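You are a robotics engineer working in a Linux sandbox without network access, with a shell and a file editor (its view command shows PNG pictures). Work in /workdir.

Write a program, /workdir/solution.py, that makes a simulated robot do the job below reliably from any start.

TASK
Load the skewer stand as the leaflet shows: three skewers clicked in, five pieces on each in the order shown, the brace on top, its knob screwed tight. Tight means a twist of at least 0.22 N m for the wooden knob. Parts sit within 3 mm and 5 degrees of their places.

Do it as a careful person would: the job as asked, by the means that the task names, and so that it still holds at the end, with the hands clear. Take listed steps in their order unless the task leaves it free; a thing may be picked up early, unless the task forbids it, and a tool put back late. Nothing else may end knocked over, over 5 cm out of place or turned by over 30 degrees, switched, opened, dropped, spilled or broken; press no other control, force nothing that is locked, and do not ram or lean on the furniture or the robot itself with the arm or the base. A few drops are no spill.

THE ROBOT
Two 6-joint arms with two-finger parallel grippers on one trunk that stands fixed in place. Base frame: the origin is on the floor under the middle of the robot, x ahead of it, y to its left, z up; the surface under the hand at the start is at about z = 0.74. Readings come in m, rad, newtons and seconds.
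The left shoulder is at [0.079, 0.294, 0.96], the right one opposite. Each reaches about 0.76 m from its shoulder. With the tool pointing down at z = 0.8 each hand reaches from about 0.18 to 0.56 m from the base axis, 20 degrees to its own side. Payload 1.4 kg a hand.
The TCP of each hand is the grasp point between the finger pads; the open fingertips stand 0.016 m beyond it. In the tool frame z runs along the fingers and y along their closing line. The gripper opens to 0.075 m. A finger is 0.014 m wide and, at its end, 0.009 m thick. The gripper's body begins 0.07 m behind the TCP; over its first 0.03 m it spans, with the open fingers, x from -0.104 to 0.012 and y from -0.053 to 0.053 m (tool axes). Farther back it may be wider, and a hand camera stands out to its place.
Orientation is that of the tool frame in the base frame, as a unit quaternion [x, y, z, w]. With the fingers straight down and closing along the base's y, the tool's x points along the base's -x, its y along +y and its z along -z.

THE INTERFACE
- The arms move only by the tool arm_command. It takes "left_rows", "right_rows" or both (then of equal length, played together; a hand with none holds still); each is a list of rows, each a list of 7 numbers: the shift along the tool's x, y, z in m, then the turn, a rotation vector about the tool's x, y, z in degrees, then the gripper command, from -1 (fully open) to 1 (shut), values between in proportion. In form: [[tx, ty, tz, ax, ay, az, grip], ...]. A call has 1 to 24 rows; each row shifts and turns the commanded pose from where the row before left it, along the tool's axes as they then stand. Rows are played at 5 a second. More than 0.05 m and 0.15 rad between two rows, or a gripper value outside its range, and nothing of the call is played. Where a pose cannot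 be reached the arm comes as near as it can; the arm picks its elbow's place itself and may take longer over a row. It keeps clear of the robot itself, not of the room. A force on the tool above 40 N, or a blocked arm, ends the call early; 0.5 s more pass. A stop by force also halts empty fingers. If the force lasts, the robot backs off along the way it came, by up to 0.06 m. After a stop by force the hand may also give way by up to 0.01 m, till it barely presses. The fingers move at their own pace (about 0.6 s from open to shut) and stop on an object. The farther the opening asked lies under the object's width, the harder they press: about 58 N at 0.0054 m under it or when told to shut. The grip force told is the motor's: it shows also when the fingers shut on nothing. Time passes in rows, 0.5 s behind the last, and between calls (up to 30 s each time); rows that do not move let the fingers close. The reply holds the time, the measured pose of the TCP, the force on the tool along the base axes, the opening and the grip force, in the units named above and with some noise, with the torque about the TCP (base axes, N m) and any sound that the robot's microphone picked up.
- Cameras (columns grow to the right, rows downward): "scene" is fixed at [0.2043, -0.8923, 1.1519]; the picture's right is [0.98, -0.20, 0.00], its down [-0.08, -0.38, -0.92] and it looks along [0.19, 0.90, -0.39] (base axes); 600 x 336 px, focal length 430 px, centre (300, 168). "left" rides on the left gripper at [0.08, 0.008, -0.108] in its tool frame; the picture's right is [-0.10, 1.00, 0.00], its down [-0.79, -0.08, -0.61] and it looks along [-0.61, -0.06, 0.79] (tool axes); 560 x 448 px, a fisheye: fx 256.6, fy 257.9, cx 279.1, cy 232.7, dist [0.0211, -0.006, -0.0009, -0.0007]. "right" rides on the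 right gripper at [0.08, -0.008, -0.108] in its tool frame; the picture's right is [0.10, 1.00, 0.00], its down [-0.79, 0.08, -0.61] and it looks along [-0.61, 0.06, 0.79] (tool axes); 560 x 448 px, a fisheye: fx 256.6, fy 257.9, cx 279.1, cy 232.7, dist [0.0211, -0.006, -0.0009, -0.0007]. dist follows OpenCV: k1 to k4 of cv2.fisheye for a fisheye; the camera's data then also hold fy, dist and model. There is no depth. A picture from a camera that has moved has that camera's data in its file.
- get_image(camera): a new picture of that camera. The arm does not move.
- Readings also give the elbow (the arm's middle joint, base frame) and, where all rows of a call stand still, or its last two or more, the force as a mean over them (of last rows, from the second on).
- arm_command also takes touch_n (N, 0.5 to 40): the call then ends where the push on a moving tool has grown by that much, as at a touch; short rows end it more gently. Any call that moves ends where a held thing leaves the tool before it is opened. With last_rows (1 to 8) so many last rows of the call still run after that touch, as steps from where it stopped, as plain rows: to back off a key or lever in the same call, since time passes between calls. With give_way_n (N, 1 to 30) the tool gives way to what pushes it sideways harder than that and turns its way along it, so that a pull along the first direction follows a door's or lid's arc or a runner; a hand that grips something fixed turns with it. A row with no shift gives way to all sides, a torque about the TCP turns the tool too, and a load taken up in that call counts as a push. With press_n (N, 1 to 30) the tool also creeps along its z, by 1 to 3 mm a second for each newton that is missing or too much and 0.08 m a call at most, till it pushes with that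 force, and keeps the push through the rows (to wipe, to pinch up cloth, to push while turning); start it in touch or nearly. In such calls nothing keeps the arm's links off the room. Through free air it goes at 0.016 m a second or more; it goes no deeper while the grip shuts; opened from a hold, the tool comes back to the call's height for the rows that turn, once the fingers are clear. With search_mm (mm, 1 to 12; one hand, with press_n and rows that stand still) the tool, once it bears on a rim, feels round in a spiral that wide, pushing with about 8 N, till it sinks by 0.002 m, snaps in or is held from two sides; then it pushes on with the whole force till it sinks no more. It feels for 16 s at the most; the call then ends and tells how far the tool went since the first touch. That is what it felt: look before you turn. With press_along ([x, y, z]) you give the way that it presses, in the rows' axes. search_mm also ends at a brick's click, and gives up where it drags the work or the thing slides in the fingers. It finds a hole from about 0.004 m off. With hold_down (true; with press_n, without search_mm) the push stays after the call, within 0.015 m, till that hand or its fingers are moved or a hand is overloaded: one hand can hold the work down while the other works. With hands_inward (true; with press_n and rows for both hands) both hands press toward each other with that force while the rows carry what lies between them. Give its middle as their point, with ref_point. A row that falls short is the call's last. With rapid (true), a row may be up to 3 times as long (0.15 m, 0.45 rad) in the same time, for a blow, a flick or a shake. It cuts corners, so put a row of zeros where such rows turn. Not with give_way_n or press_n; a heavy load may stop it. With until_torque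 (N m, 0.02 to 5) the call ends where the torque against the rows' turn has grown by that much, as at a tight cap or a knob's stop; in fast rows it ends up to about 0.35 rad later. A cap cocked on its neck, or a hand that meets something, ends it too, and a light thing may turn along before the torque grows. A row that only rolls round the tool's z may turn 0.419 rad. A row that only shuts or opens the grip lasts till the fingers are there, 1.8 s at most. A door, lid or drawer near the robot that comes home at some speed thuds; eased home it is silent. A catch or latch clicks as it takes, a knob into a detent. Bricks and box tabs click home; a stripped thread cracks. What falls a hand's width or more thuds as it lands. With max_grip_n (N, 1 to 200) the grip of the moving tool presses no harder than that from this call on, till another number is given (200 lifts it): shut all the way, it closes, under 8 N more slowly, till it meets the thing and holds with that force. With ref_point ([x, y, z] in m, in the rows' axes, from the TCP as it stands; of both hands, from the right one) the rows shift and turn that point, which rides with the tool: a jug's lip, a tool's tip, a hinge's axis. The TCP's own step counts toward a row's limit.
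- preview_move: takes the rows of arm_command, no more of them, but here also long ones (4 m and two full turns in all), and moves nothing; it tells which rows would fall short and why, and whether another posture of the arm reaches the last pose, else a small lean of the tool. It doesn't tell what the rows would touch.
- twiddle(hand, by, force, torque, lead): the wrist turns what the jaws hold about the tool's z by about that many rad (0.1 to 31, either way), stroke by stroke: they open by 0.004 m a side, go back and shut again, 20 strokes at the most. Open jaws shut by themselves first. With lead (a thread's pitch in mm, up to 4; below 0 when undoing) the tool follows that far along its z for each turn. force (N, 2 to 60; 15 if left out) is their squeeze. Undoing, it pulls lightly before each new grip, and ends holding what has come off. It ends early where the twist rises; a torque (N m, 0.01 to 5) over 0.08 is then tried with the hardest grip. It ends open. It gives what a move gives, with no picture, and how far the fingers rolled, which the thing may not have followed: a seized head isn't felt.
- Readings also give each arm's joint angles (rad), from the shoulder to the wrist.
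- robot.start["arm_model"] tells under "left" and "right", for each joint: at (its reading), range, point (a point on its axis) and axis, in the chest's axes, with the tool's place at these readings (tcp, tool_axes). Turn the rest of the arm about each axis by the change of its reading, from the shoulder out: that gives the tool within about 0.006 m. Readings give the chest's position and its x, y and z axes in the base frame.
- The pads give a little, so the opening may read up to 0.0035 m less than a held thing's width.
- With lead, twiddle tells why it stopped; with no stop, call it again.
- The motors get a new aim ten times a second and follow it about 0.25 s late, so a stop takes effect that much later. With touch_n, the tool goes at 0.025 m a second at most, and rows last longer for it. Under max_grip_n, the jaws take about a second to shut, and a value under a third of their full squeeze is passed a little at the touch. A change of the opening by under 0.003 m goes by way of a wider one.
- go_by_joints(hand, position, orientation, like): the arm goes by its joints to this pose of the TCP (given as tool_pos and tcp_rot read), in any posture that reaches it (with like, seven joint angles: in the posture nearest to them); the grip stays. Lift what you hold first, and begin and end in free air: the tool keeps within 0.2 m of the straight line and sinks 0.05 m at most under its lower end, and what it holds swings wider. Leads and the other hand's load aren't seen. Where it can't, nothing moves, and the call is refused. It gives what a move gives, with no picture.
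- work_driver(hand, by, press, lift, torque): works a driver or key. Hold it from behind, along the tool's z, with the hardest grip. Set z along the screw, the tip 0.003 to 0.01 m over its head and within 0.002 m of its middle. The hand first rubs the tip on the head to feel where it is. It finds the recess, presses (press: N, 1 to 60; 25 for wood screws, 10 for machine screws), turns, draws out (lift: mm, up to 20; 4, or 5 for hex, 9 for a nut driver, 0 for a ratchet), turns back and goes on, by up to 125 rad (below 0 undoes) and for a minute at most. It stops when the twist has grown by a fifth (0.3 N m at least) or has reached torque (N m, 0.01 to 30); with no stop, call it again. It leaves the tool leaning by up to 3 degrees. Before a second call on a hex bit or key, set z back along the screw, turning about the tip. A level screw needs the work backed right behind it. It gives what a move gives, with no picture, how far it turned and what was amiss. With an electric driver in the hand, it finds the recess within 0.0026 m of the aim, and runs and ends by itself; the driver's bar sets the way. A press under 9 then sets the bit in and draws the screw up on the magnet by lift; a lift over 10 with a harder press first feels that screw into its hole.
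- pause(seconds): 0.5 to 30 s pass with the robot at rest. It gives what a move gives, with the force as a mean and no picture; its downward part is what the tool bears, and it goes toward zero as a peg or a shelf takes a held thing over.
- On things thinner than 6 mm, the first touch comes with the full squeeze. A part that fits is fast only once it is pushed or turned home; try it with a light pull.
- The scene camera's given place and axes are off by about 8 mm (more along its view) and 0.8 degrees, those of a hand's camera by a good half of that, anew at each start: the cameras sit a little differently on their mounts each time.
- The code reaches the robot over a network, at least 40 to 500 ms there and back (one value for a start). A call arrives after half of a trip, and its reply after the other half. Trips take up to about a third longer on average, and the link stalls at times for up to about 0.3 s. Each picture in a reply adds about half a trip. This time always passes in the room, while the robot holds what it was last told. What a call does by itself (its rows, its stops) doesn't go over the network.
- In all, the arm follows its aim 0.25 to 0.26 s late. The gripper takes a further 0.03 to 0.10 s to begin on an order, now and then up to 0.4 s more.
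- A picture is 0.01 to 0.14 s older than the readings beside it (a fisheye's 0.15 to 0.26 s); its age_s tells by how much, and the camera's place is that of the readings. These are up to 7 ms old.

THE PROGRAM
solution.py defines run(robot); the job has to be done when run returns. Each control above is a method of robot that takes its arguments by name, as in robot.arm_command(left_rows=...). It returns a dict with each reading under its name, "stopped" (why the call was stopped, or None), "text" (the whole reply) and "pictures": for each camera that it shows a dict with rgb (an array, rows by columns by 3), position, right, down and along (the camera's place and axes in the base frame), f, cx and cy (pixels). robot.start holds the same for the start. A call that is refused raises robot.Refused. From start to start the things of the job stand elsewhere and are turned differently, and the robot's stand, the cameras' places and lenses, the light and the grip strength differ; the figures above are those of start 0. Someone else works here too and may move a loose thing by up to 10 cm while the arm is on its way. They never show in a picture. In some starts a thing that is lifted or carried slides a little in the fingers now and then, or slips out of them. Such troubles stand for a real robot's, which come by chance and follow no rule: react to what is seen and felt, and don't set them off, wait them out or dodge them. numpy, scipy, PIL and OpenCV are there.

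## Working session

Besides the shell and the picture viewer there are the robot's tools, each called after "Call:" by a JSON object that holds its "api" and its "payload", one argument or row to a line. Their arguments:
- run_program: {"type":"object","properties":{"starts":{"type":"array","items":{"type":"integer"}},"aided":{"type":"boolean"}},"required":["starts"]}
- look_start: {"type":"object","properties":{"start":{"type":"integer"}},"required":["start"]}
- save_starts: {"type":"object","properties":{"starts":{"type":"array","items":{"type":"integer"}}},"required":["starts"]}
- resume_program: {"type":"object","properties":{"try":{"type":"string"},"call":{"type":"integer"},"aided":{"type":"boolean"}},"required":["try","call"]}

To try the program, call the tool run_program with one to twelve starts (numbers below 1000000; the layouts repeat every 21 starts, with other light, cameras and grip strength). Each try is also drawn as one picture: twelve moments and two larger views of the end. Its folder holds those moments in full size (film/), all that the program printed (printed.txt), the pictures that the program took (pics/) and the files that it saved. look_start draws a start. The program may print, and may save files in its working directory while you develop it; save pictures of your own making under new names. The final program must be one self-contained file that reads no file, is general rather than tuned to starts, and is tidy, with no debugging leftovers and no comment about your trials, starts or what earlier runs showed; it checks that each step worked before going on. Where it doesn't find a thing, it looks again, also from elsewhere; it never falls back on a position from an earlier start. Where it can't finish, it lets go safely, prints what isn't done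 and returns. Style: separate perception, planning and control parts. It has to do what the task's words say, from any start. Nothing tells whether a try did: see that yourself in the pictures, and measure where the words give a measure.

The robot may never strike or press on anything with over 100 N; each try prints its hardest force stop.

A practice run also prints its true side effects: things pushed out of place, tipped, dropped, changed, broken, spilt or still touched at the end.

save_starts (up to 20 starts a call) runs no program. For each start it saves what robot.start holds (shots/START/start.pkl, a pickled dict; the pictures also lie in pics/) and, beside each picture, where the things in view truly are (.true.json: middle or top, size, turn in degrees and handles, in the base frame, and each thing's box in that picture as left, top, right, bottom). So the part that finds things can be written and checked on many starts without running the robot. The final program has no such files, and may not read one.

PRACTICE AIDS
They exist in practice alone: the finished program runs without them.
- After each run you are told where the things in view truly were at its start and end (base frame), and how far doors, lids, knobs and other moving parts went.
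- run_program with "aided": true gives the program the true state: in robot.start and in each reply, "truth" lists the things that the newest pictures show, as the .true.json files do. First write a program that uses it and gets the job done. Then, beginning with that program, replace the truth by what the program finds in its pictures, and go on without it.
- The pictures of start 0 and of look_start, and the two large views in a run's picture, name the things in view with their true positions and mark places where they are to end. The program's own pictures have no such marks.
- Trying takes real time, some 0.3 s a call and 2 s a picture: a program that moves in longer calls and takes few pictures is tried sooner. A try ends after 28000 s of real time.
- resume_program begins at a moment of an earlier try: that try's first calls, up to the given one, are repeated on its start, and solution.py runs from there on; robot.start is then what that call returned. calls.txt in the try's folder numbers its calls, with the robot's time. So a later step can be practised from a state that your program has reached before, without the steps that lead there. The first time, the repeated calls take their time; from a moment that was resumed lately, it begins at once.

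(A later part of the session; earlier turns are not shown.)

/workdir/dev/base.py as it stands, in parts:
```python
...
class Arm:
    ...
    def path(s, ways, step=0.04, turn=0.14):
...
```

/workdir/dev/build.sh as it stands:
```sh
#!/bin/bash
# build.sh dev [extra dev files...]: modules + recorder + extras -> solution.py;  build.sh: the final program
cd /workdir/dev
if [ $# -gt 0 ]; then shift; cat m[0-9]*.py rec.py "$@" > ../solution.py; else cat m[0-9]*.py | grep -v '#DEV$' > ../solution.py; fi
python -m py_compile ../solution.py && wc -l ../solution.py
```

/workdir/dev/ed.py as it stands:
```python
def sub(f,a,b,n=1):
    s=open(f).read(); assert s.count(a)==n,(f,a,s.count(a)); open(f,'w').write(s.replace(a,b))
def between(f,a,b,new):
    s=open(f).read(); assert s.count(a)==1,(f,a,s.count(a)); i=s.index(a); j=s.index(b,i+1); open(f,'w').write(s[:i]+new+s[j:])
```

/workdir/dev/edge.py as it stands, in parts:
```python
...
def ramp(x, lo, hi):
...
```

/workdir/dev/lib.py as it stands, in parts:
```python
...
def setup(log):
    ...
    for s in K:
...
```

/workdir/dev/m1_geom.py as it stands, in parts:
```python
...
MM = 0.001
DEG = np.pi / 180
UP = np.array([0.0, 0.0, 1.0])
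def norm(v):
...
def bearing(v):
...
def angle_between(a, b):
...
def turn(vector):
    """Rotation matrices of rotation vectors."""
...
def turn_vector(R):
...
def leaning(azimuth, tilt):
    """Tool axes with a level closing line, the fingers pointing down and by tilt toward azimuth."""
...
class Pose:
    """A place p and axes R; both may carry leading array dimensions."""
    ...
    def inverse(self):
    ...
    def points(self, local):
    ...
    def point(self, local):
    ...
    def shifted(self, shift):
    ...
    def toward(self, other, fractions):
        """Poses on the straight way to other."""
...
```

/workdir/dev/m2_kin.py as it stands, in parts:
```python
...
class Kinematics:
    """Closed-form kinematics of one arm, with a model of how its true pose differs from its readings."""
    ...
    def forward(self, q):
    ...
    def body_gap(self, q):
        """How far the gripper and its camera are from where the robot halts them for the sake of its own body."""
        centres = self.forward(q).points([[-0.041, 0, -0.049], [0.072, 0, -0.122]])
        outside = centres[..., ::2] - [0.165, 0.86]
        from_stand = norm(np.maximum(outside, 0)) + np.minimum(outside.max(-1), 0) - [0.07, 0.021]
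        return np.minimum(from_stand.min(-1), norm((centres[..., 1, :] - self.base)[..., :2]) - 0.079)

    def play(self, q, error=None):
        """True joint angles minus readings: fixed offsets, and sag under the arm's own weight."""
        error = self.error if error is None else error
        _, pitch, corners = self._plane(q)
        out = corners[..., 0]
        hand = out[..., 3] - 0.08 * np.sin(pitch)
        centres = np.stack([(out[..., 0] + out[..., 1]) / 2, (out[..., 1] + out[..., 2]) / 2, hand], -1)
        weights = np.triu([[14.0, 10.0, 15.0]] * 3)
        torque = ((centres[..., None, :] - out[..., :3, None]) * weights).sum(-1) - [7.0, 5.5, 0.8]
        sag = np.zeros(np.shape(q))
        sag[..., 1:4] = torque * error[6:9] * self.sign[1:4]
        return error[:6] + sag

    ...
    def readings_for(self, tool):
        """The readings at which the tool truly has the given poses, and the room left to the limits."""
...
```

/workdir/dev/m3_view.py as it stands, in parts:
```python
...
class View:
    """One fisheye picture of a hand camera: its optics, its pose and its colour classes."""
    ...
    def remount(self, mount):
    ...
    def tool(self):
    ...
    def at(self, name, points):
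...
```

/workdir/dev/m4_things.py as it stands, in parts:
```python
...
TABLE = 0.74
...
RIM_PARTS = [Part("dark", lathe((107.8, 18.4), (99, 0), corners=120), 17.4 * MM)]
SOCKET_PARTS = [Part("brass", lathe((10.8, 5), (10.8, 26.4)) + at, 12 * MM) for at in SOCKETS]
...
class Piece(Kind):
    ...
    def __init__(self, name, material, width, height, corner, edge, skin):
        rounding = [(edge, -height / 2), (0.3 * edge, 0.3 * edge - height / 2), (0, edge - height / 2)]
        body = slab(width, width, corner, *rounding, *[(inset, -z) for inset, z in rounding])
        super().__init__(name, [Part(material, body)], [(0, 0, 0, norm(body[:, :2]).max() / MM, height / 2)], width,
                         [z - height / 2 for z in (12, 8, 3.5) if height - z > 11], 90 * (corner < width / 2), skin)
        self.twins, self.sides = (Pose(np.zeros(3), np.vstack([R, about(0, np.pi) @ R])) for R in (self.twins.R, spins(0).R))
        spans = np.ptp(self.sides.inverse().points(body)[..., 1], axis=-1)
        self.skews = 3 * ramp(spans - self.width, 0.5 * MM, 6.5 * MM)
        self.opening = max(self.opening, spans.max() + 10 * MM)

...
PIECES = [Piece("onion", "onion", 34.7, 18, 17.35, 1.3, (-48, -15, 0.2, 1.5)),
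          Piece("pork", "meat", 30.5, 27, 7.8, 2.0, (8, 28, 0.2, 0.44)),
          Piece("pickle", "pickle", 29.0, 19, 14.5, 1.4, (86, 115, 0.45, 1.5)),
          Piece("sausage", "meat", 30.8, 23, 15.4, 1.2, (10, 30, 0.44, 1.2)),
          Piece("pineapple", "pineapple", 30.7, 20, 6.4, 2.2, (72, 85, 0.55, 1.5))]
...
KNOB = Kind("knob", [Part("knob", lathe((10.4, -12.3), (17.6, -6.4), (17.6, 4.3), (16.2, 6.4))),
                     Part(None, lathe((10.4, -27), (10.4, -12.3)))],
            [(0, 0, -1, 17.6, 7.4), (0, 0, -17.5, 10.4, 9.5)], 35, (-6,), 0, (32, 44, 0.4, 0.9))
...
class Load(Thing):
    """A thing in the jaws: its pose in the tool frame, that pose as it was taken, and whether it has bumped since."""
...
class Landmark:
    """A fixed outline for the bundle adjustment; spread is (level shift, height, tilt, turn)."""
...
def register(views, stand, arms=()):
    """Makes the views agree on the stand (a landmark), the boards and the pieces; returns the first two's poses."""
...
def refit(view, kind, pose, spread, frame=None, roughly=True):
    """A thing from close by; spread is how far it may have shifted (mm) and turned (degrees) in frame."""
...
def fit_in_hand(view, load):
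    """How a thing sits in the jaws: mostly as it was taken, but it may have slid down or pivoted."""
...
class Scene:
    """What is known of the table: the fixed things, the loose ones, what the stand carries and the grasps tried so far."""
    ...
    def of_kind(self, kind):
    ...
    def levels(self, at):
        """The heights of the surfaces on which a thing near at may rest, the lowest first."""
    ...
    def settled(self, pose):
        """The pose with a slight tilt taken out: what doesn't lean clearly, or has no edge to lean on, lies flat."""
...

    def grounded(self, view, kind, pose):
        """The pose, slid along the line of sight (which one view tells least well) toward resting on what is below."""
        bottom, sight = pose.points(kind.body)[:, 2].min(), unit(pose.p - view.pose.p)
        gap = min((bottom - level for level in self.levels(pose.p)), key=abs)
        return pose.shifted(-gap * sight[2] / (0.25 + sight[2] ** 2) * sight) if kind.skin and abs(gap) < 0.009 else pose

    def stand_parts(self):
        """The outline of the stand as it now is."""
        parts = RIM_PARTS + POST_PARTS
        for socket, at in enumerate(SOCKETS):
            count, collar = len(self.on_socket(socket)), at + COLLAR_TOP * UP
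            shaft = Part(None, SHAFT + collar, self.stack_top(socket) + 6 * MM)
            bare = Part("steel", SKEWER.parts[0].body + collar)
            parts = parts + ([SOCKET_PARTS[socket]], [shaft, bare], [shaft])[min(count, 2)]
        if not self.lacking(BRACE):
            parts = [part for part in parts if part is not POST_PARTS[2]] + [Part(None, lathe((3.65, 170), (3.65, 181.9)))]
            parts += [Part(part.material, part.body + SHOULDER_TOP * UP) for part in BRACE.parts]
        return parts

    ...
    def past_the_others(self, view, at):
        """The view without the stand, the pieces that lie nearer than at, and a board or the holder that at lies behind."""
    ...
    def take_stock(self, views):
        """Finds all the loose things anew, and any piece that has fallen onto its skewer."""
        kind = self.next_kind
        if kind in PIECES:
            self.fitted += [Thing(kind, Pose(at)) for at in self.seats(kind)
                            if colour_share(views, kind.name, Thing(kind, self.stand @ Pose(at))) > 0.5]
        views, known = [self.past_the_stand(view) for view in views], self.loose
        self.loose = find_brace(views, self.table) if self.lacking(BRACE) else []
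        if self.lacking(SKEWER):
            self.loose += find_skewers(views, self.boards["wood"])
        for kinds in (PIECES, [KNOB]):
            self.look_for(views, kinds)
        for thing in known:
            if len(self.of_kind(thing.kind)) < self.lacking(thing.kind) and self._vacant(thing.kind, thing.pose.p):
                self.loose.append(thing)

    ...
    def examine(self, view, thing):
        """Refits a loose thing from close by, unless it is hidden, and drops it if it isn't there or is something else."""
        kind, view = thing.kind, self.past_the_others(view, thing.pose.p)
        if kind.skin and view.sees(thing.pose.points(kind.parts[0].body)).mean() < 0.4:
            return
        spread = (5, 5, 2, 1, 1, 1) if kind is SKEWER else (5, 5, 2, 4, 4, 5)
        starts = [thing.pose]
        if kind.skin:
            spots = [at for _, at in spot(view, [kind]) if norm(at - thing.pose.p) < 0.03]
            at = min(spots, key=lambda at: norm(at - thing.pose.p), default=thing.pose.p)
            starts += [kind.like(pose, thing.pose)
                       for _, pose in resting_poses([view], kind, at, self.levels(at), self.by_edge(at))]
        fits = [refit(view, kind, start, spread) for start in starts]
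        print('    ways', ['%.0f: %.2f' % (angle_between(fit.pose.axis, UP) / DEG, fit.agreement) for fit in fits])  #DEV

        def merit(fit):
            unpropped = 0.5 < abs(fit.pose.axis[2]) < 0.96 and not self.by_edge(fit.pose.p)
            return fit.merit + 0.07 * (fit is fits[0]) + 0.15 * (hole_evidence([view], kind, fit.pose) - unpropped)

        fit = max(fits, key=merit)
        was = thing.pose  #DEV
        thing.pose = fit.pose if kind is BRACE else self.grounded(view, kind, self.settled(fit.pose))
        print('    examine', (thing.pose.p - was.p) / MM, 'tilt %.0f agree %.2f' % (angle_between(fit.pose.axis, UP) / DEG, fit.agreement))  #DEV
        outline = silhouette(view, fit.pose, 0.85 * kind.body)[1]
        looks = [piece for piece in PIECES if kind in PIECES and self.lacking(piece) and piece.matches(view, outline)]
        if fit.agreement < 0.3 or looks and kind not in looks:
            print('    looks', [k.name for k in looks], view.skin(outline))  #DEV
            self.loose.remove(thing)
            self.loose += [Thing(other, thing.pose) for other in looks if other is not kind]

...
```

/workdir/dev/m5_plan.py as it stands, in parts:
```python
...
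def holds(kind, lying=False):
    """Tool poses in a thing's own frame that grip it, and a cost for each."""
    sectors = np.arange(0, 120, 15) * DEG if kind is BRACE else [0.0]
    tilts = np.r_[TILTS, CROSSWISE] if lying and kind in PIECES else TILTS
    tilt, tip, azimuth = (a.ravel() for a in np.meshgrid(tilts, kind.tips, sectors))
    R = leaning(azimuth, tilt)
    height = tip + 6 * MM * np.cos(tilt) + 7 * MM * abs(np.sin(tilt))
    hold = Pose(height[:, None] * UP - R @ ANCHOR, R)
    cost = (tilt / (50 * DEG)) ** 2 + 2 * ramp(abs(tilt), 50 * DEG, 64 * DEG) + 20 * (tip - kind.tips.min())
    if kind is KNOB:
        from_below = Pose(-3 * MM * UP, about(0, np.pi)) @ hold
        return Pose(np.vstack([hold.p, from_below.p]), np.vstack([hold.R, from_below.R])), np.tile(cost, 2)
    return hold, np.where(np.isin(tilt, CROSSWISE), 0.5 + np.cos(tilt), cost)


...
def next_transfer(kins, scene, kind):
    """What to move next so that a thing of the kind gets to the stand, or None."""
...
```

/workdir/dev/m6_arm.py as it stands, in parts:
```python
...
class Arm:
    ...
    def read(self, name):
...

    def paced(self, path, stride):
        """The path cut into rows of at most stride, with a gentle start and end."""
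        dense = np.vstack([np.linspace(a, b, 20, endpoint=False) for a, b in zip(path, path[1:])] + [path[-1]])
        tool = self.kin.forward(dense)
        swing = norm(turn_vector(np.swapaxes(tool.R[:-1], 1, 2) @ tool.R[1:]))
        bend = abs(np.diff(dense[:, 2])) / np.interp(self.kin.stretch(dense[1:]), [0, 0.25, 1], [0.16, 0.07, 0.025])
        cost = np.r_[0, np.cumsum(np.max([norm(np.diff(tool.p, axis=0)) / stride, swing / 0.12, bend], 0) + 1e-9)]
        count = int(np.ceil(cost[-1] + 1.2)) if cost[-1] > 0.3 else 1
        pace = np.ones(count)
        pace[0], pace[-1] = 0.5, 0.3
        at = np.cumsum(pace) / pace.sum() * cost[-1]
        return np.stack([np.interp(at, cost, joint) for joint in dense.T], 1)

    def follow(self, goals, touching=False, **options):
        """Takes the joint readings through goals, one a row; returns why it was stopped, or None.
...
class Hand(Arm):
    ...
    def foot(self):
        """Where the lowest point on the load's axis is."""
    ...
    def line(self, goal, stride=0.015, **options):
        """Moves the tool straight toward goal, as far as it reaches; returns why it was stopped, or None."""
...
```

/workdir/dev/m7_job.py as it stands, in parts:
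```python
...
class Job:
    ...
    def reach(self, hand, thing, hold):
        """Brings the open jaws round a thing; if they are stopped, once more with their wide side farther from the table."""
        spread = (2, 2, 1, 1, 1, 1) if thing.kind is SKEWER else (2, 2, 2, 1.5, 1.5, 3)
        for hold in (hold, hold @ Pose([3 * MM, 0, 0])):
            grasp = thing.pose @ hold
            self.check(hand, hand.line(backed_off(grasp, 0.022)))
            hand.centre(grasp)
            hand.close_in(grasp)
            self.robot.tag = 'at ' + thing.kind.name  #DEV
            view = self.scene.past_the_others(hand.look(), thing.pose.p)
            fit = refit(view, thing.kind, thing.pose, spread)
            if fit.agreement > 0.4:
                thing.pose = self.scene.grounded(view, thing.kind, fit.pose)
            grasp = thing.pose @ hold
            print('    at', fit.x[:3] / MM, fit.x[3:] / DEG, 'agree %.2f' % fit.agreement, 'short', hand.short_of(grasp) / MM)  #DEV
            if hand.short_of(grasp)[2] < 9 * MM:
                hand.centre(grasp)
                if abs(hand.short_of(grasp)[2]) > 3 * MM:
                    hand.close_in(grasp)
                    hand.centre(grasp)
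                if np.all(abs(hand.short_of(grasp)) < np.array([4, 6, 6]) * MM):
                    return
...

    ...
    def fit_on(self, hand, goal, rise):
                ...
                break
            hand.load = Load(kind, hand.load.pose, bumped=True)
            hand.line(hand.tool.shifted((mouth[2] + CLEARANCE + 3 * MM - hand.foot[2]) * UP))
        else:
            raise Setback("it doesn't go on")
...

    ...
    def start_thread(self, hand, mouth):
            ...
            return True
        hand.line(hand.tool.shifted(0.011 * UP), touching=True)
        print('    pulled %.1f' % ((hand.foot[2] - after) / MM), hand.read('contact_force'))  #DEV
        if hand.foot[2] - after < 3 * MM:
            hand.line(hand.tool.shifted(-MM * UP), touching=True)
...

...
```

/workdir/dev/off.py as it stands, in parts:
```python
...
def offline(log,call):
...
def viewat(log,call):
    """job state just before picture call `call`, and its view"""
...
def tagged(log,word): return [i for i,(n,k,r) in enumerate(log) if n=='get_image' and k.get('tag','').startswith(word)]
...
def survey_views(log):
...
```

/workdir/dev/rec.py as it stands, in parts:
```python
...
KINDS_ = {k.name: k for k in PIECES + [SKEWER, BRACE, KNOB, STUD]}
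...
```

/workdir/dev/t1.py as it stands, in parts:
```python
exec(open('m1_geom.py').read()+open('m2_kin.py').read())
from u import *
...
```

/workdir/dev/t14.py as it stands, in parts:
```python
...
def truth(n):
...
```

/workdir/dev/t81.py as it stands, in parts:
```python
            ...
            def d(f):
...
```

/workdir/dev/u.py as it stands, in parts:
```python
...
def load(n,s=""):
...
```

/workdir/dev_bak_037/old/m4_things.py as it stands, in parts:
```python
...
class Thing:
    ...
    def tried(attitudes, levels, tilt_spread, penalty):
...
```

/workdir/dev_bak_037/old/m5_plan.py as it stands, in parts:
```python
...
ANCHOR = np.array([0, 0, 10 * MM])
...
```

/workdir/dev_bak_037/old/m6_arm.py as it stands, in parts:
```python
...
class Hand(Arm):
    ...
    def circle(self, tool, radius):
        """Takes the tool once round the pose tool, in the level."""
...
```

```bash
cd /workdir/dev; cat > t90.py <<'EOF'
# 'at' estimates against the later in-hand fit
from off import *
import pickle
R=[]
for s in (222,223,226,227,228,229):
    L=load(37,s);overs=sorted(tagged(L,'over')+tagged(L,'set down'));ats=tagged(L,'at ')
    for c in ats:
        nxt=min([o for o in overs if o>c],default=None)
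        if nxt is None or any(c<a<nxt for a in ats): continue
        job,h,v=viewat(L,c);S=job.scene;name=L[c][1]['tag'].split()[1];kind=KINDS_[name]
        if not kind.skin: continue
        th=min(S.of_kind(kind),key=lambda t:norm(t.pose.p-h.tool.p))
        j2,h2,v2=viewat(L,nxt)
        if h2.load is None: continue
        f2=fit_in_hand(v2,h2.load);truth=v2.tool.inverse()@f2.pose
        g=[i for i in range(c,nxt) if 'max_grip_n' in L[i][1]][0];tool=offline(L,g-1).hands[h.side].tool
        pv=S.past_the_others(v,th.pose.p)
        f=refit(pv,kind,th.pose,(2,2,2,1.5,1.5,3));fl=max([refit(pv,kind,th.pose,(4,4,4,2,2,4),roughly=r) for r in (False,True)],key=lambda f:f.merit)
        E=[(tool.inverse().point(p.p)-truth.p)/MM for p in (S.grounded(pv,kind,f.pose),f.pose,fl.pose)]
        R.append((s,c,name,h.side,f.agreement,fl.agreement,f2.agreement,E,min(((fl.pose.points(kind.body)[:,2].min()-l)/MM for l in S.levels(fl.pose.p)),key=abs),th.pose.p))
pickle.dump(R,open('cache/at.pkl','wb'))
A=np.array([r[7] for r in R])[...,::2]
print(len(R));print('median abs',np.median(abs(A),0).ravel(),'rms',np.sqrt((A**2).mean(0)).ravel(),'mean',A.mean(0).ravel())
for r in R:
    if max(norm(np.array(r[7])[:,::2]))>4: print(r[0],r[1],r[2],r[3],'%.2f %.2f %.2f'%r[4:7],np.array(r[7])[:,::2].ravel().round(1),'gap %.1f'%r[8],r[9][:2].round(2))
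EOF
python3 t90.py
```

```text
92
median abs [1.149 1.216 1.009 0.838 0.969 0.843] rms [2.163 2.29  1.798 1.538 1.827 1.656] mean [-0.488  1.025  0.111  0.084  0.042  0.083]
222 116 onion right 0.63 0.65 0.60 [ 0.3 -0.3 -3.1  5.2 -4.5  6.8] gap -9.8 [0.25 0.09]
222 201 pork right 0.76 0.76 0.77 [ 3.2 -0.6  4.6 -3.   4.7 -3.1] gap 2.8 [0.49 0.03]
222 386 sausage right 0.82 0.82 0.78 [-2.8  3.1 -0.8 -0.1 -0.7 -0.2] gap 3.9 [0.38 0.09]
223 110 onion right 0.67 0.67 0.86 [-1.9  5.2  1.1  0.4  1.2  0.2] gap 6.3 [0.25 0.16]
223 179 pork right 0.70 0.70 0.82 [-4.3  6.7 -2.6  4.2 -2.6  3.7] gap 3.7 [ 0.22 -0.02]
223 201 pork left 0.64 0.67 0.78 [-1.9  3.5 -2.3  4.1 -1.5  3.3] gap -0.8 [0.55 0.27]
226 130 onion right 0.64 0.68 0.84 [-4.6  3.1 -4.5  3.1 -4.2  3.2] gap -0.1 [0.47 0.04]
226 401 pineapple left 0.69 0.78 0.96 [ 4.8 -0.4  3.6  1.5  1.2 -0.5] gap 0.2 [0.63 0.18]
227 107 onion right 0.78 0.78 0.75 [-6.5  6.3 -3.2  1.  -3.   0.6] gap 6.6 [0.41 0.14]
227 174 pork left 0.50 0.65 0.82 [ 0.7 -0.2 -0.1  0.9 -4.1  4.3] gap -2.5 [0.65 0.33]
227 211 pork right 0.48 0.52 0.73 [-4.   5.1 -2.   1.9  1.2 -1.3] gap 6.0 [0.3  0.03]
227 357 sausage right 0.59 0.64 0.86 [ 4.   3.9  5.3  1.7  6.6 -0.4] gap 3.8 [0.58 0.07]
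228 145 onion left 0.47 0.65 0.89 [ 4.4  0.3  3.3  1.9 -0.3  2. ] gap -0.2 [0.7  0.27]
228 192 pork left 0.65 0.67 0.83 [ 2.6 -3.6  2.6 -3.7  1.8 -1.6] gap -1.2 [0.65 0.35]
228 351 sausage right 0.80 0.80 0.89 [-3.7  6.2  0.1 -0.1  0.3 -0.5] gap 7.7 [0.3  0.19]
228 399 pineapple right 0.88 0.87 0.90 [-5.1  5.9 -1.7  0.6 -1.6  0.5] gap 6.9 [0.31 0.1 ]
228 423 pineapple right 0.83 0.84 0.86 [-3.1  4.5 -0.2 -0.1  0.  -0.5] gap 5.6 [0.5 0.1]
229 127 onion right 0.84 0.84 0.89 [-2.2  3.9 -0.   0.3  0.2 -0. ] gap 4.4 [0.43 0.14]
229 167 pork left 0.62 0.63 0.69 [-4.1  2.  -3.1  0.4 -2.5 -0.5] gap 2.1 [0.55 0.37]
229 207 pork left 0.83 0.85 0.93 [ 3.1 -2.1  4.1 -3.6  4.6 -4. ] gap 2.0 [0.66 0.2 ]
229 337 sausage right 0.74 0.71 0.84 [-0.4  4.4  1.   2.1  1.1 -0.2] gap 6.6 [0.45 0.25]
229 356 pineapple right 0.75 0.75 0.80 [-1.   4.7  0.5  2.3  0.5  2.2] gap 2.9 [0.3  0.06]
229 376 pineapple right 0.86 0.86 0.81 [-4.2  3.4 -2.  -0.1 -2.  -0.1] gap 4.2 [0.36 0.14]
```

```bash
cd /workdir/dev; cat > _a.py <<'EOF'
from off import *
import pickle
R=pickle.load(open('cache/at.pkl','rb'))
Ls={}
rows=[]
for s in (222,223,226,227,228,229):
    L=load(37,s)
    for r in R:
        if r[0]==s and r[5]>0.72:
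            q=L[r[1]][1]['snap']['hands'][r[3]]['q'];rows.append((s,r[3],r[8],q,r[9],r[2]))
for side in ('right','left'):
    X=[r for r in rows if r[1]==side]
    for r in sorted(X,key=lambda r:r[3][0])[::1 if side=='right' else 2]: print(side[0],r[0],r[5][:4],'%5.1f'%r[2],r[3].round(2),r[4][:2].round(2))
EOF
python3 _a.py; python3 - <<'EOF'
import sys;sys.path.insert(0,'/workdir/dev')
from off import *
L=load(37,222);job=offline(L,40)
for h,q in job.lookouts: print(h.side,q.round(2))
EOF
```

```text
r 222 knob  -0.1 [-0.41  0.92  1.34  0.46  1.63  0.05] [ 0.54 -0.52]
r 229 knob   1.8 [-0.18  1.06  1.13  0.27  1.46 -0.1 ] [ 0.66 -0.4 ]
r 222 onio   2.1 [-0.18  0.61  1.93  0.3   1.58 -0.  ] [ 0.45 -0.37]
r 227 knob   2.1 [-0.08  1.02  1.2   0.2   1.65  0.09] [ 0.65 -0.37]
r 228 knob   0.9 [0.02 0.5  2.06 0.16 1.56 0.02] [ 0.46 -0.3 ]
r 226 knob  -0.0 [ 0.23  1.06  1.02  0.72  1.46 -0.19] [ 0.57 -0.17]
r 227 pick   3.6 [ 0.34  1.14  1.03  0.31  1.26 -0.45] [ 0.62 -0.07]
r 223 pork   3.7 [ 0.59  1.1   1.    0.74  1.44 -0.47] [0.5 0. ]
r 222 pork   2.8 [ 0.65  1.13  0.92  0.81  1.6  -0.  ] [0.49 0.03]
r 222 saus   1.0 [0.7  1.14 1.03 0.23 1.74 0.09] [0.56 0.09]
r 228 pine   5.6 [0.77 1.15 0.94 0.52 1.71 0.28] [0.5 0.1]
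r 222 pick   3.4 [ 0.8   1.18  0.93  0.37  1.61 -0.04] [0.5  0.14]
r 222 saus   3.9 [0.89 0.96 1.23 0.65 1.6  0.02] [0.38 0.09]
r 227 onio   6.6 [ 0.91  1.09  1.01  0.55  1.56 -0.06] [0.41 0.14]
r 229 onio   4.4 [0.92 1.   1.26 0.31 1.7  0.24] [0.43 0.14]
r 229 pine   4.2 [ 0.97  1.08  1.02  0.74  1.44 -0.35] [0.36 0.14]
r 229 pine   2.9 [ 0.98  0.74  1.7   0.49  1.3  -0.87] [0.3  0.06]
r 228 pine   6.9 [1.   0.99 1.23 0.82 1.66 0.87] [0.31 0.1 ]
r 226 saus   3.4 [1.05 1.11 0.95 0.6  1.59 0.17] [0.34 0.2 ]
r 228 pick   9.0 [ 1.12  1.2   0.92  0.24  1.44 -0.09] [0.33 0.29]
r 228 saus   7.7 [1.13 1.02 1.16 0.55 1.64 0.25] [0.3  0.19]
l 228 pine   1.4 [-0.29  0.58  2.07  0.57  0.91 -1.59] [0.39 0.32]
l 222 pine  -0.2 [-0.26  0.51  2.33  0.03  0.75 -1.15] [0.41 0.29]
l 229 pine   1.7 [-0.17  0.51  2.2   0.05  1.03 -0.77] [0.44 0.3 ]
l 229 saus  -0.2 [-0.12  1.02  1.23  0.43  1.39 -0.24] [0.62 0.35]
l 227 saus   0.0 [-0.11  0.68  1.89 -0.    1.52 -0.07] [0.52 0.35]
l 226 saus  -1.0 [-0.08  0.55  2.12  0.03  1.48  0.04] [0.44 0.32]
l 222 saus  -0.5 [-0.05  0.97  1.31  0.44  1.19 -0.67] [0.59 0.29]
l 223 onio  -0.5 [-0.04  0.53  2.11  0.33  1.14 -1.23] [0.41 0.28]
l 223 onio  -2.7 [ 0.    0.6   2.07 -0.13  1.61  0.13] [0.49 0.3 ]
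l 226 pine   1.1 [ 0.01  0.8   1.59  0.23  1.24 -0.35] [0.56 0.25]
l 228 pork   1.1 [ 0.05  0.77  1.67  0.21  1.37 -0.35] [0.56 0.26]
l 222 onio  -0.4 [ 0.06  0.19  2.68 -0.15  1.21 -0.64] [0.33 0.25]
l 229 saus   1.6 [0.08 0.73 1.82 0.   1.55 0.02] [0.55 0.25]
l 228 saus   1.1 [ 0.11  1.01  1.27  0.24  1.52 -0.04] [0.64 0.23]
l 228 onio   0.1 [ 0.12  0.52  2.17 -0.08  1.59  0.06] [0.46 0.25]
l 222 pick  -0.9 [ 0.12  0.72  1.78  0.1   1.52 -0.04] [0.54 0.24]
l 227 pick  -0.5 [ 0.2   0.78  1.67  0.14  1.49 -0.14] [0.54 0.19]
l 226 saus   1.7 [ 0.2   0.45  2.26 -0.12  1.41 -0.07] [0.43 0.2 ]
l 222 pick  -1.5 [ 0.22  1.08  1.16  0.24  1.48 -0.1 ] [0.64 0.16]
l 226 pine   0.2 [0.26 0.97 1.4  0.03 1.81 0.44] [0.63 0.18]
l 222 pine  -0.2 [ 0.34  0.47  2.2  -0.01  1.85  0.53] [0.44 0.2 ]
l 223 pine   0.6 [0.35 0.45 2.23 0.61 1.5  0.28] [0.26 0.21]
l 227 pine  -0.4 [ 0.46  1.18  1.02  0.19  1.33 -0.23] [ 0.61 -0.01]
l 222 pork   1.6 [ 0.59  1.14  1.06  0.22  1.3  -0.27] [ 0.56 -0.07]
left [ 0.18 -0.02  1.76  1.4   1.57  0.  ]
right [-0.34  0.11  1.67  1.36  1.57 -0.34]
right [-0.1   0.41  1.32  1.23  1.48 -0.44]
right [ 0.46  0.45  1.22  1.22  1.49 -0.31]
right [0.46 0.17 1.56 1.41 1.57 0.2 ]
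right [ 0.17 -0.18  2.29  0.87  1.5  -0.43]
right [-0.48  0.05  1.74  1.36  1.57 -0.22]
left [0.2  0.46 1.24 1.18 1.58 0.02]
left [ 0.21  0.46  1.72  0.55  1.44 -0.28]
left [ 0.57  0.16  2.09  0.69  1.54 -0.12]
left [ 0.7   0.16  1.6   1.21  1.57 -0.  ]
left [ 0.72  0.54  1.1   1.12  1.55 -0.06]
```

```bash
cd /workdir/dev; cat > t91.py <<'EOF'
# does a base tilt explain the right arm's height error?
from off import *
import pickle,io,contextlib
R=pickle.load(open('cache/at.pkl','rb'))
base_spread=Kinematics.ERROR_SPREAD.copy();tp=Kinematics.true_pose
def true_pose(self,q,error=None):
    e=self.error if error is None else error
    T=self.forward(q+self.play(q,e))
    if len(e)>12: T=Pose(self.base,turn(np.r_[e[12:14],0]))@T.shifted(-self.base)
    return T.shifted(e[9:12])
Kinematics.true_pose=true_pose
for s in (222,227,228,229):
    L=load(37,s)
    for tilt,extra in ((0,0),(1,0),(0,1),(1,1)):
        Kinematics.ERROR_SPREAD=base_spread
        job,V=survey_views(L);old={k:h.kin.error.copy() for k,h in job.hands.items()}
        rr=[r for r in R if r[0]==s and r[5]>0.7]
        Q=[L[r[1]][1]['snap']['hands'][r[3]]['q'] for r in rr]
        z0=[job.kins[r[3]].true_pose(q).p[2] for r,q in zip(rr,Q)]
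        if extra:
            c=max([c for c in tagged(L,'hover') if L[c][1]['camera']=='right'][:9],key=lambda c:L[c][1]['snap']['hands']['right']['q'][0]);k=L[c][1];h=job.hands['right']
            V.append(View(L[c][2]['pictures']['right'],h.kin,k['snap']['hands']['right']['q'],h.mount,k['snap']['hands']['right']['gap']))
        Kinematics.ERROR_SPREAD=np.r_[base_spread,[0.7*DEG]*2] if tilt else base_spread
        for kin in job.kins.values(): kin.error=np.r_[kin.error,0,0] if tilt else kin.error
        for v in V: v.remount(v.mount)
        with contextlib.redirect_stdout(io.StringIO()):
            register(V,Landmark(RIM_PARTS+SOCKET_PARTS,job.scene.stand),list(job.kins.values()))
        g=np.array([r[8]+(job.kins[r[3]].true_pose(q).p[2]-z)/MM for r,q,z in zip(rr,Q,z0)]);right=np.array([r[3]=='right' for r in rr])
        o=np.argsort([q[0] for q,r in zip(Q,rr) if r[3]=='right'])
        print(s,'tilt',tilt,'extra',extra and V[-1].q[0].round(2),'right',g[right][o].round(1),'left rms %.1f'%np.sqrt((g[~right]**2).mean()),[(kin.error[12:]/DEG).round(2) for kin in job.kins.values()] if tilt else '',(job.kins['right'].error[6:9]/DEG).round(2))
EOF
python3 t91.py
```

```text
222 tilt 0 extra 0 right [-0.1  2.1  2.7  0.9  3.3  3.9] left rms 4.1  [0.09 0.21 0.18]
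222 tilt 1 extra 0 right [ 2.7  3.4  1.7 -0.1  1.4  1.3] left rms 4.2 [array([ 0.01, -0.87]), array([-0.36, -0.65])] [0.07 0.21 0.1 ]
222 tilt 0 extra 0.95 right [-2.2  0.5  0.1 -1.2  1.   1.6] left rms 4.1  [ 0.15 -0.13  0.13]
222 tilt 1 extra 0.95 right [2.6 3.6 1.6 0.1 1.4 1.1] left rms 4.2 [array([-0.01, -0.87]), array([-0.33, -0.81])] [ 0.08  0.19 -0.02]
227 tilt 0 extra 0 right [2.2 3.6 6.6] left rms 0.6  [0.02 0.21 0.5 ]
227 tilt 1 extra 0 right [4.5 4.4 3.2] left rms 1.1 [array([ 0.24, -0.81]), array([-0.21, -1.06])] [0.01 0.22 0.49]
227 tilt 0 extra 0.98 right [0.2 1.5 4.7] left rms 0.6  [ 0.06 -0.32  1.03]
227 tilt 1 extra 0.98 right [4.5 3.5 1.1] left rms 1.1 [array([ 0.23, -0.79]), array([-0.34, -1.21])] [0.02 0.1  0.4 ]
228 tilt 0 extra 0 right [0.9 5.7 6.9 9.1 7.7] left rms 1.6  [0.01 0.14 0.44]
228 tilt 1 extra 0 right [1.5 4.1 4.  4.1 3.7] left rms 2.1 [array([ 0.04, -0.48]), array([-0.07, -0.87])] [0.01 0.15 0.42]
228 tilt 0 extra 1.14 right [ 0.2 -0.5  3.3  1.7  2.9] left rms 1.5  [0.11 0.05 0.6 ]
228 tilt 1 extra 1.14 right [ 1.7  0.9  1.3 -0.3  0.2] left rms 2.0 [array([ 0.03, -0.49]), array([-0.17, -1.09])] [0.04 0.15 0.28]
229 tilt 0 extra 0 right [1.7 3.1 4.4 6.6 4.2 2.9] left rms 1.8  [ 0.01 -0.07  0.34]
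229 tilt 1 extra 0 right [ 4.   0.7  1.5  3.2  1.  -0.1] left rms 1.9 [array([-0.03, -0.33]), array([-0.3 , -0.61])] [ 0.   -0.08  0.3 ]
229 tilt 0 extra 0.95 right [-0.5  4.4  2.8  3.2  2.9  3.3] left rms 1.8  [ 0.05 -0.01  0.38]
229 tilt 1 extra 0.95 right [5.3 1.9 2.1 3.3 1.6 0.9] left rms 1.8 [array([-0.04, -0.32]), array([-0.35, -0.7 ])] [-0.01  0.03  0.27]
```

```bash
cd /workdir/dev; cat > t92.py <<'EOF'
# hover estimates (grounded or not) against the 'at' fit
from off import *
import io,contextlib
G=Scene.grounded;E=[]
for s in (222,223,226,227,228,229):
    L=load(37,s);hov=tagged(L,'hover')
    for c in tagged(L,'at '):
        name=L[c][1]['tag'].split()[1];kind=KINDS_[name]
        if not kind.skin: continue
        job,h,v=viewat(L,c);S=job.scene;th=min(S.of_kind(kind),key=lambda t:norm(t.pose.p-h.tool.p));pv=S.past_the_others(v,th.pose.p)
        fl=max([refit(pv,kind,th.pose,(3,3,3,2,2,4),roughly=r) for r in (False,True)],key=lambda f:f.merit)
        if fl.agreement<0.68: continue
        b=max(o for o in hov if o<c);e=[]
        for g in (G,lambda self,view,kind,pose:pose):
            Scene.grounded=g;j,h0,v0=viewat(L,b);t0=min(j.scene.of_kind(kind),key=lambda t:norm(t.pose.p-th.pose.p))
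            with contextlib.redirect_stdout(io.StringIO()): j.scene.examine(v0,t0)
            e.append((t0.pose.p-fl.pose.p)@h.tool.R/MM)
        E.append(e)
E=np.array(E);print(len(E),'rms',np.sqrt((E**2).mean(0)).ravel(),'mean',E.mean(0).ravel(),'p95',np.percentile(abs(E),95,axis=0).ravel())
print('mix',np.sqrt((E.mean(1)**2).mean(0)))
EOF
python3 t92.py
```

```text
80 rms [1.865 1.493 2.84  1.567 1.44  1.705] mean [ 0.26   0.467  0.943  0.759  0.4   -0.121] p95 [3.338 3.226 6.48  2.759 2.524 3.517]
mix [1.636 1.464 2.031]
```

```bash
cd /workdir/dev; cat > _e.py <<'EOF'
from ed import *
between('m4_things.py','    def grounded(self','    def stand_parts','')
sub('m4_things.py','self.grounded(view, kind, self.settled(fit.pose))','self.settled(fit.pose)')
sub('m7_job.py','''            fit = refit(view, thing.kind, thing.pose, spread)
            if fit.agreement > 0.4:
                thing.pose = self.scene.grounded(view, thing.kind, fit.pose)
''','''            fit = max((refit(view, thing.kind, thing.pose, spread, roughly=roughly) for roughly in (False, True)),
                      key=lambda fit: fit.merit)
            if fit.agreement > 0.4:
                thing.pose = fit.pose
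''')
sub('m7_job.py','else (2, 2, 2, 1.5, 1.5, 3)','else (2.5, 2.5, 2.5, 1.5, 1.5, 3)')
sub('m6_arm.py','''    def paced(self''','''    def relax(self):
        """Stops pushing."""
        self.follow(self.q[None], touching=True)

    def paced(self''')
sub('m7_job.py','''            hand.load = Load(kind, hand.load.pose, bumped=True)
''','''            hand.load = Load(kind, hand.load.pose, bumped=True)
            hand.relax()
''')
sub('m7_job.py','''        hand.line(hand.tool.shifted(0.011 * UP), touching=True)
''','''        hand.relax()
        stopped = hand.line(hand.tool.shifted(0.012 * UP), touching=True)
''')
sub('m7_job.py','if hand.foot[2] - after < 3 * MM:','if hand.foot[2] - after < 4.5 * MM and not stopped:')
EOF
python3 _e.py; cat > x_prev.py <<'EOF'
def main(robot):
    job=Job(robot);h=job.hands['left'];kin=h.kin;rng=np.random.default_rng(1);out=[]
    P0=Pose(h.read('tool_pos'),Rotation.from_quat(h.read('tcp_rot')).as_matrix());t0=time.time()
    while len(out)<700:
        p=np.array([rng.uniform(0.17,0.36),rng.uniform(0.10,0.48),rng.choice([rng.uniform(0.75,0.84),rng.uniform(0.84,0.97)],p=[0.8,0.2])])
        T=Pose(p,leaning(bearing(p-kin.base)+rng.uniform(-1.5,1.5),rng.uniform(-35,55)*DEG))
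        q,room=kin.inverse(T)
        if room<0.05 or not -0.005<kin.body_gap(q)<0.04: continue
        mid,room2=kin.inverse(P0.toward(T,np.linspace(0,1,12)))
        if room2.min()<0.02: continue
        s=P0.inverse()@T
        r=robot._r.preview_move(left_rows=[[*map(float,np.r_[s.p,turn_vector(s.R)/DEG]),-1.0]])
        out.append((q,r['text']))
        if len(out)<3: print(q,r['text'])
    pickle.dump(out,open('prev.pkl','wb'));print(time.time()-t0)
EOF
./build.sh dev x_prev.py
```

```text
2413 ../solution.py
```

Call:
{"api": "run_program", "payload": {
  "starts": [0]
}}

```text
start 0: the program ran to its end; ended at 247 s after 700 calls; force stops 0; side effects: none; picture: runs/038_start0/film.png
truly, at the start (base frame, m): skewer stand middle [0.365, -0.12, 0.831], turned -90.0 degrees; three-armed brace middle [0.282, -0.38, 0.773], turned -94.0 degrees; red onion piece middle [0.273, 0.31, 0.749], turned -139.0 degrees; red onion piece middle [0.554, 0.164, 0.754], turned 95.0 degrees; red onion piece middle [0.523, -0.075, 0.749], turned 141.0 degrees; pork cube middle [0.387, 0.277, 0.753], turned -17.0 degrees; pork cube middle [0.504, 0.086, 0.763], turned -90.0 degrees; pork cube middle [0.433, 0.21, 0.763], turned -72.0 degrees; pickle chunk middle [0.332, 0.233, 0.759], turned 105.0 degrees; pickle chunk middle [0.421, 0.028, 0.749], turned 18.0 degrees; pickle chunk middle [0.501, 0.169, 0.759], turned -7.0 degrees; smoked sausage chunk middle [0.532, 0.03, 0.756], turned -173.0 degrees; smoked sausage chunk middle [0.436, 0.083, 0.761], turned 81.0 degrees; smoked sausage chunk middle [0.444, 0.149, 0.761], turned -100.0 degrees; pineapple chunk middle [0.213, 0.287, 0.75], turned 79.0 degrees; pineapple chunk middle [0.469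, 0.277, 0.75], turned -141.0 degrees
truly, at the end (base frame, m): skewer stand middle [0.365, -0.12, 0.831], turned -90.0 degrees; three-armed brace middle [0.282, -0.38, 0.773], turned -94.0 degrees; red onion piece middle [0.273, 0.31, 0.749], turned -139.0 degrees; red onion piece middle [0.554, 0.164, 0.754], turned 95.0 degrees; red onion piece middle [0.523, -0.075, 0.749], turned 141.0 degrees; pork cube middle [0.387, 0.277, 0.753], turned -17.0 degrees; pork cube middle [0.504, 0.086, 0.763], turned -90.0 degrees; pork cube middle [0.433, 0.21, 0.763], turned -72.0 degrees; pickle chunk middle [0.332, 0.233, 0.759], turned 105.0 degrees; pickle chunk middle [0.421, 0.028, 0.749], turned 18.0 degrees; pickle chunk middle [0.501, 0.169, 0.759], turned -7.0 degrees; smoked sausage chunk middle [0.532, 0.03, 0.756], turned -173.0 degrees; smoked sausage chunk middle [0.436, 0.083, 0.761], turned 81.0 degrees; smoked sausage chunk middle [0.444, 0.149, 0.761], turned -100.0 degrees; pineapple chunk middle [0.213, 0.287, 0.75], turned 79.0 degrees; pineapple chunk middle [0.469, 0.277, 0.75], turned -141.0 degrees
[0.06 0.11 2.36 0.84 1.56 0.08] every row is in reach
[ 0.7   0.23  2.54 -0.29  1.92  0.42] every row is in reach
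241.80725407600403
```

```bash
cd /workdir/dev; cp ../runs/038_start0/prev.pkl cache/prev2.pkl; cat > _a.py <<'EOF'
from off import *
import pickle,collections,re
O=pickle.load(open('cache/prev2.pkl','rb'));K,M=setup(load(7,0));kin=K['left']
print(collections.Counter(re.sub(r'[0-9.]+','N',t)[:110] for q,t in O).most_common(6))
Q=np.array([q for q,t in O]);bad=np.array(['body' in t for q,t in O]);ok=np.array(['every row' in t for q,t in O])
T=kin.forward(Q);cam=T.point([0.072,0,-0.122]);d=cam-kin.base;r=norm(d[:,:2]);g=kin.body_gap(Q)
im=np.full((600,1500,3),255,np.uint8)
for i in range(len(Q)):
    col=(255,0,0) if bad[i] else (0,150,0) if ok[i] else (0,0,255)
    cv2.circle(im,(int(r[i]*2500),int((1.07-cam[i,2])*2500)),3,col,-1)
    cv2.circle(im,(int(500+d[i,0]*2500),int(300-d[i,1]*2500)),3,col,-1)
    cv2.circle(im,(int(1100+g[i]*8000),int((1.07-cam[i,2])*2500)),3,col,-1)
for x in (0.08,0.1,0.12): cv2.line(im,(int(x*2500),0),(int(x*2500),600),(180,180,180),1)
for z in (0.85,0.9,0.95,1.0): cv2.line(im,(0,int((1.07-z)*2500)),(1500,int((1.07-z)*2500)),(200,200,200),1)
for x in (0,0.01,0.02): cv2.line(im,(int(1100+x*8000),0),(int(1100+x*8000),600),(180,180,180),1)
cv2.circle(im,(500,300),250,(150,150,150),1)
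cv2.imwrite('/workdir/v/a.png',im[...,::-1]);print(bad.sum(),ok.sum(),(bad&(g>0)).sum())
EOF
python3 _a.py
```

```text
[('every row is in reach', 603), ("left hand would fall short: row N (row N: the arm would meet the robot's body; short by N m and N rad; no clea", 89), ("left hand would fall short: row N (row N: the arm would meet the robot's body; short by N m and N rad; another", 8)]
97 603 48
```

View /workdir/v/a.png

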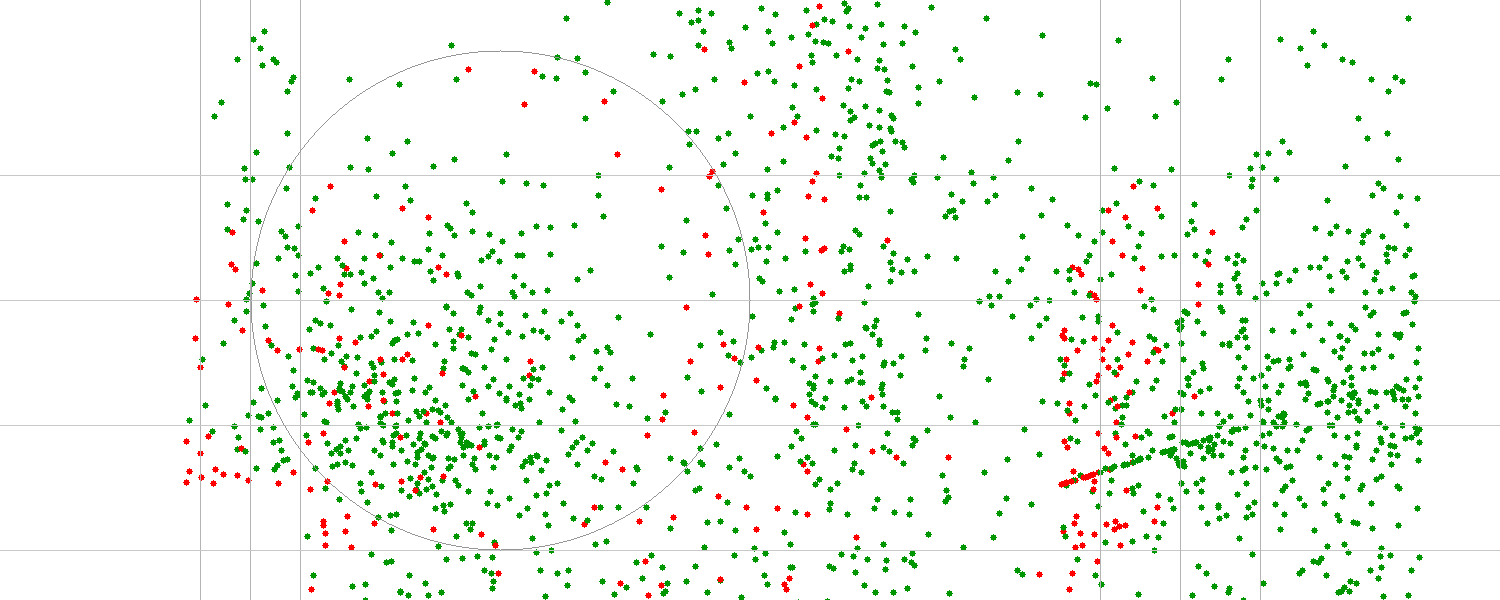

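```bash
cd /workdir/dev; ls cache ../runs/032_start0; cat > _a.py <<'EOF'
from off import *
import pickle,glob
from scipy.optimize import minimize
O=pickle.load(open('cache/prev2.pkl','rb'))
for f in glob.glob('../runs/032_start0/prev.pkl'): O+=pickle.load(open(f,'rb'))
K,M=setup(load(7,0));kin=K['left']
O=[(q,t) for q,t in O if 'body' in t or 'every row' in t]
Q=np.array([q for q,t in O]);bad=np.array(['body' in t for q,t in O]);T=kin.forward(Q)
def gap(x,T=T):
    c=T.points([[x[0],0,x[1]],[x[3],0,x[4]],[x[6],0,x[7]]]);o=c[...,::2]-[0.165,0.86]
    fs=norm(np.maximum(o,0))+np.minimum(o.max(-1),0)-x[[2,5,8]]
    return np.minimum(fs.min(-1),norm((c[...,2,:]-kin.base)[...,:2])-x[9])
def loss(x):
    g=gap(x)/MM;return np.sum(np.logaddexp(0,np.where(bad,g,-g))*np.where(bad,3,1))
best=None
for seed in range(8):
    rng=np.random.default_rng(seed)
    x0=np.array([-0.041,-0.049,0.07,-0.041,-0.09,0.07,0.072,-0.122,0.021,0.079])+rng.normal(0,0.008,10)
    r=minimize(lambda y:loss(y*MM),x0/MM,method='Powell');
    if best is None or r.fun<best.fun: best=r
x=best.x*MM;g=gap(x);print(len(O),best.fun,best.x.round(0),'bad>0',np.sort(g[bad&(g>0)]/MM).round(1),'ok<0',np.sort(g[~bad&(g<0)]/MM).round(1))
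print('223',gap(x,kin.forward(np.array([[0.426,0.014,2.50,0.65,1.67,0.07]]))))
EOF
python3 _a.py
```

```text
../runs/032_start0:
calls.txt
film.png
log.pkl
prev.pkl
printed.txt
solution.py

cache:
at.pkl
colours.pkl
ex_new.pkl
ex_old.pkl
ihc.pkl
inhand.pkl
inhand2.pkl
prev2.pkl
reach.pkl
scene_0.pkl
scene_11.pkl
scene_14.pkl
scene_2.pkl
scene_7.pkl
skins.pkl
stock_a.pkl
stock_b.pkl
stock_c.pkl
wood.pkl
1548 774.1798229073801 [ -34.  -46.   69.  -50.  -56.   69.   64. -125.   29.   92.] bad>0 [ 0.3  0.4  0.8  0.8  0.9  1.1  1.1  1.4  1.4  1.6  1.6  2.3  3.   3.5  3.5  3.5  3.6  5.3  5.3  5.5  6.   6.4 38.9] ok<0 [-29.3 -20.9 -17.4 -16.5 -16.5 -11.6 -10.9 -10.8 -10.8 -10.5 -10.3 -10.2  -9.9  -9.5  -9.1  -8.3  -7.4  -7.2  -7.2  -6.9  -6.8  -6.8  -6.7  -6.7  -6.7  -6.6  -6.5  -6.3  -6.2  -5.3  -5.2  -5.1  -5.
  -4.9  -4.7  -4.6  -4.5  -4.3  -4.2  -4.1  -3.9  -3.8  -3.8  -3.6  -3.6  -3.5  -3.2  -3.2  -3.1  -2.8  -2.5  -2.4  -2.3  -2.2  -2.1  -2.   -1.8  -1.8  -1.5  -1.5  -1.4  -1.3  -1.3  -1.3  -1.2  -1.1
  -1.   -0.9  -0.9  -0.9  -0.8  -0.7  -0.7  -0.7  -0.5  -0.4  -0.3  -0.3  -0.3  -0.2  -0.1  -0.1]
223 [0.014]
```

```bash
cd /workdir/dev; cat > _e.py <<'EOF'
from ed import *
between('m2_kin.py','        centres = self.forward(q).points([[-0.041','    def play','''        centres = self.forward(q).points([[-0.034, 0, -0.046], [-0.05, 0, -0.056], [0.072, 0, -0.122]])
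        outside = centres[..., ::2] - [0.165, 0.86]
        from_stand = norm(np.maximum(outside, 0)) + np.minimum(outside.max(-1), 0) - [0.069, 0.069, 0.022]
        return np.minimum(from_stand.min(-1), norm((centres[..., 2, :] - self.base)[..., :2]) - 0.085)

''')
sub('m4_things.py','for z in (12, 8, 3.5) if height - z > 11]','for z in (12, 8, 3.5) if height - z > 6.5]')
sub('m5_plan.py''','''    if kind is KNOB:
        from_below''','''    if kind in PIECES:
        cost += 2 * ramp(kind.height / 2 - tip, 11.5 * MM, 6.5 * MM)
    if kind is KNOB:
        from_below''')
EOF
python3 _e.py; cat > _a.py <<'EOF'
from off import *
import pickle
O=pickle.load(open('cache/prev2.pkl','rb'));K,M=setup(load(7,0));kin=K['left']
Q=np.array([q for q,t in O]);bad=np.array(['body' in t for q,t in O]);g=kin.body_gap(Q)
print(np.sort(g[bad&(g>0)]/MM).round(0),(g[~bad]<0).sum())
L=load(37,223)
c=[c for c in tagged(L,'hover pickle')];print(c)
job=offline(L,318);S=job.scene;S.tried=S.tried[:-1]
print([t.pose.p for t in S.of_kind(PIECES[2])])
for i in range(8):
    t=time.time();tr=next_transfer(job.kins,S,PIECES[2]);q=job.kins[tr.side].readings_for(tr.grasp)[0]
    print(tr.side,tr.thing.kind.name,'%.2f'%tr.cost,'stand' if tr.goal.seat else 'table','tilt %.0f hold %.0f'%(angle_between(tr.grasp.axis,-UP)/DEG,np.arcsin(-tr.hold.R[2,0])/DEG),'z %.1f'%((tr.grasp.point(ANCHOR)[2]-TABLE)/MM),q.round(2),'body %.3f'%job.kins[tr.side].body_gap(q),'%.0fs'%(time.time()-t));S.tried.append(tr.grasp)
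EOF
python3 _a.py
```

```text
[0. 0. 0. 1. 1. 1. 1. 1. 1. 2. 2. 2. 2. 3. 4. 4. 6. 6. 6. 6. 6. 7. 7. 7. 8. 8.] 45
[265, 283, 285, 318, 321, 335]
[array([0.197, 0.245, 0.752])]
right pickle 3.18 stand tilt 26 hold -40 z 19.1 [1.14 1.2  0.97 0.81 1.18 1.88] body 0.003 0s
right pickle 4.18 stand tilt 26 hold -40 z 19.1 [1.14 1.2  0.97 0.81 1.18 1.88] body 0.003 0s
left pickle 1.65 table tilt 16 hold -30 z 14.4 [0.26 0.41 2.44 0.53 1.46 0.05] body 0.012 4s
left pickle 3.15 table tilt 16 hold -30 z 14.4 [0.26 0.41 2.44 0.53 1.46 0.05] body 0.012 4s
left pickle 3.93 table tilt 15 hold -20 z 18.1 [0.   0.23 2.65 0.34 1.32 0.3 ] body 0.003 3s
left pickle 3.93 table tilt 15 hold -20 z 18.1 [0.   0.23 2.65 0.34 1.32 0.3 ] body 0.003 3s
left pickle 4.65 table tilt 16 hold -30 z 14.4 [0.26 0.41 2.44 0.53 1.46 0.05] body 0.012 4s
left pickle 5.11 table tilt 26 hold -40 z 19.1 [ 0.55  0.55  2.3   0.7   1.67 -0.1 ] body 0.002 3s
```

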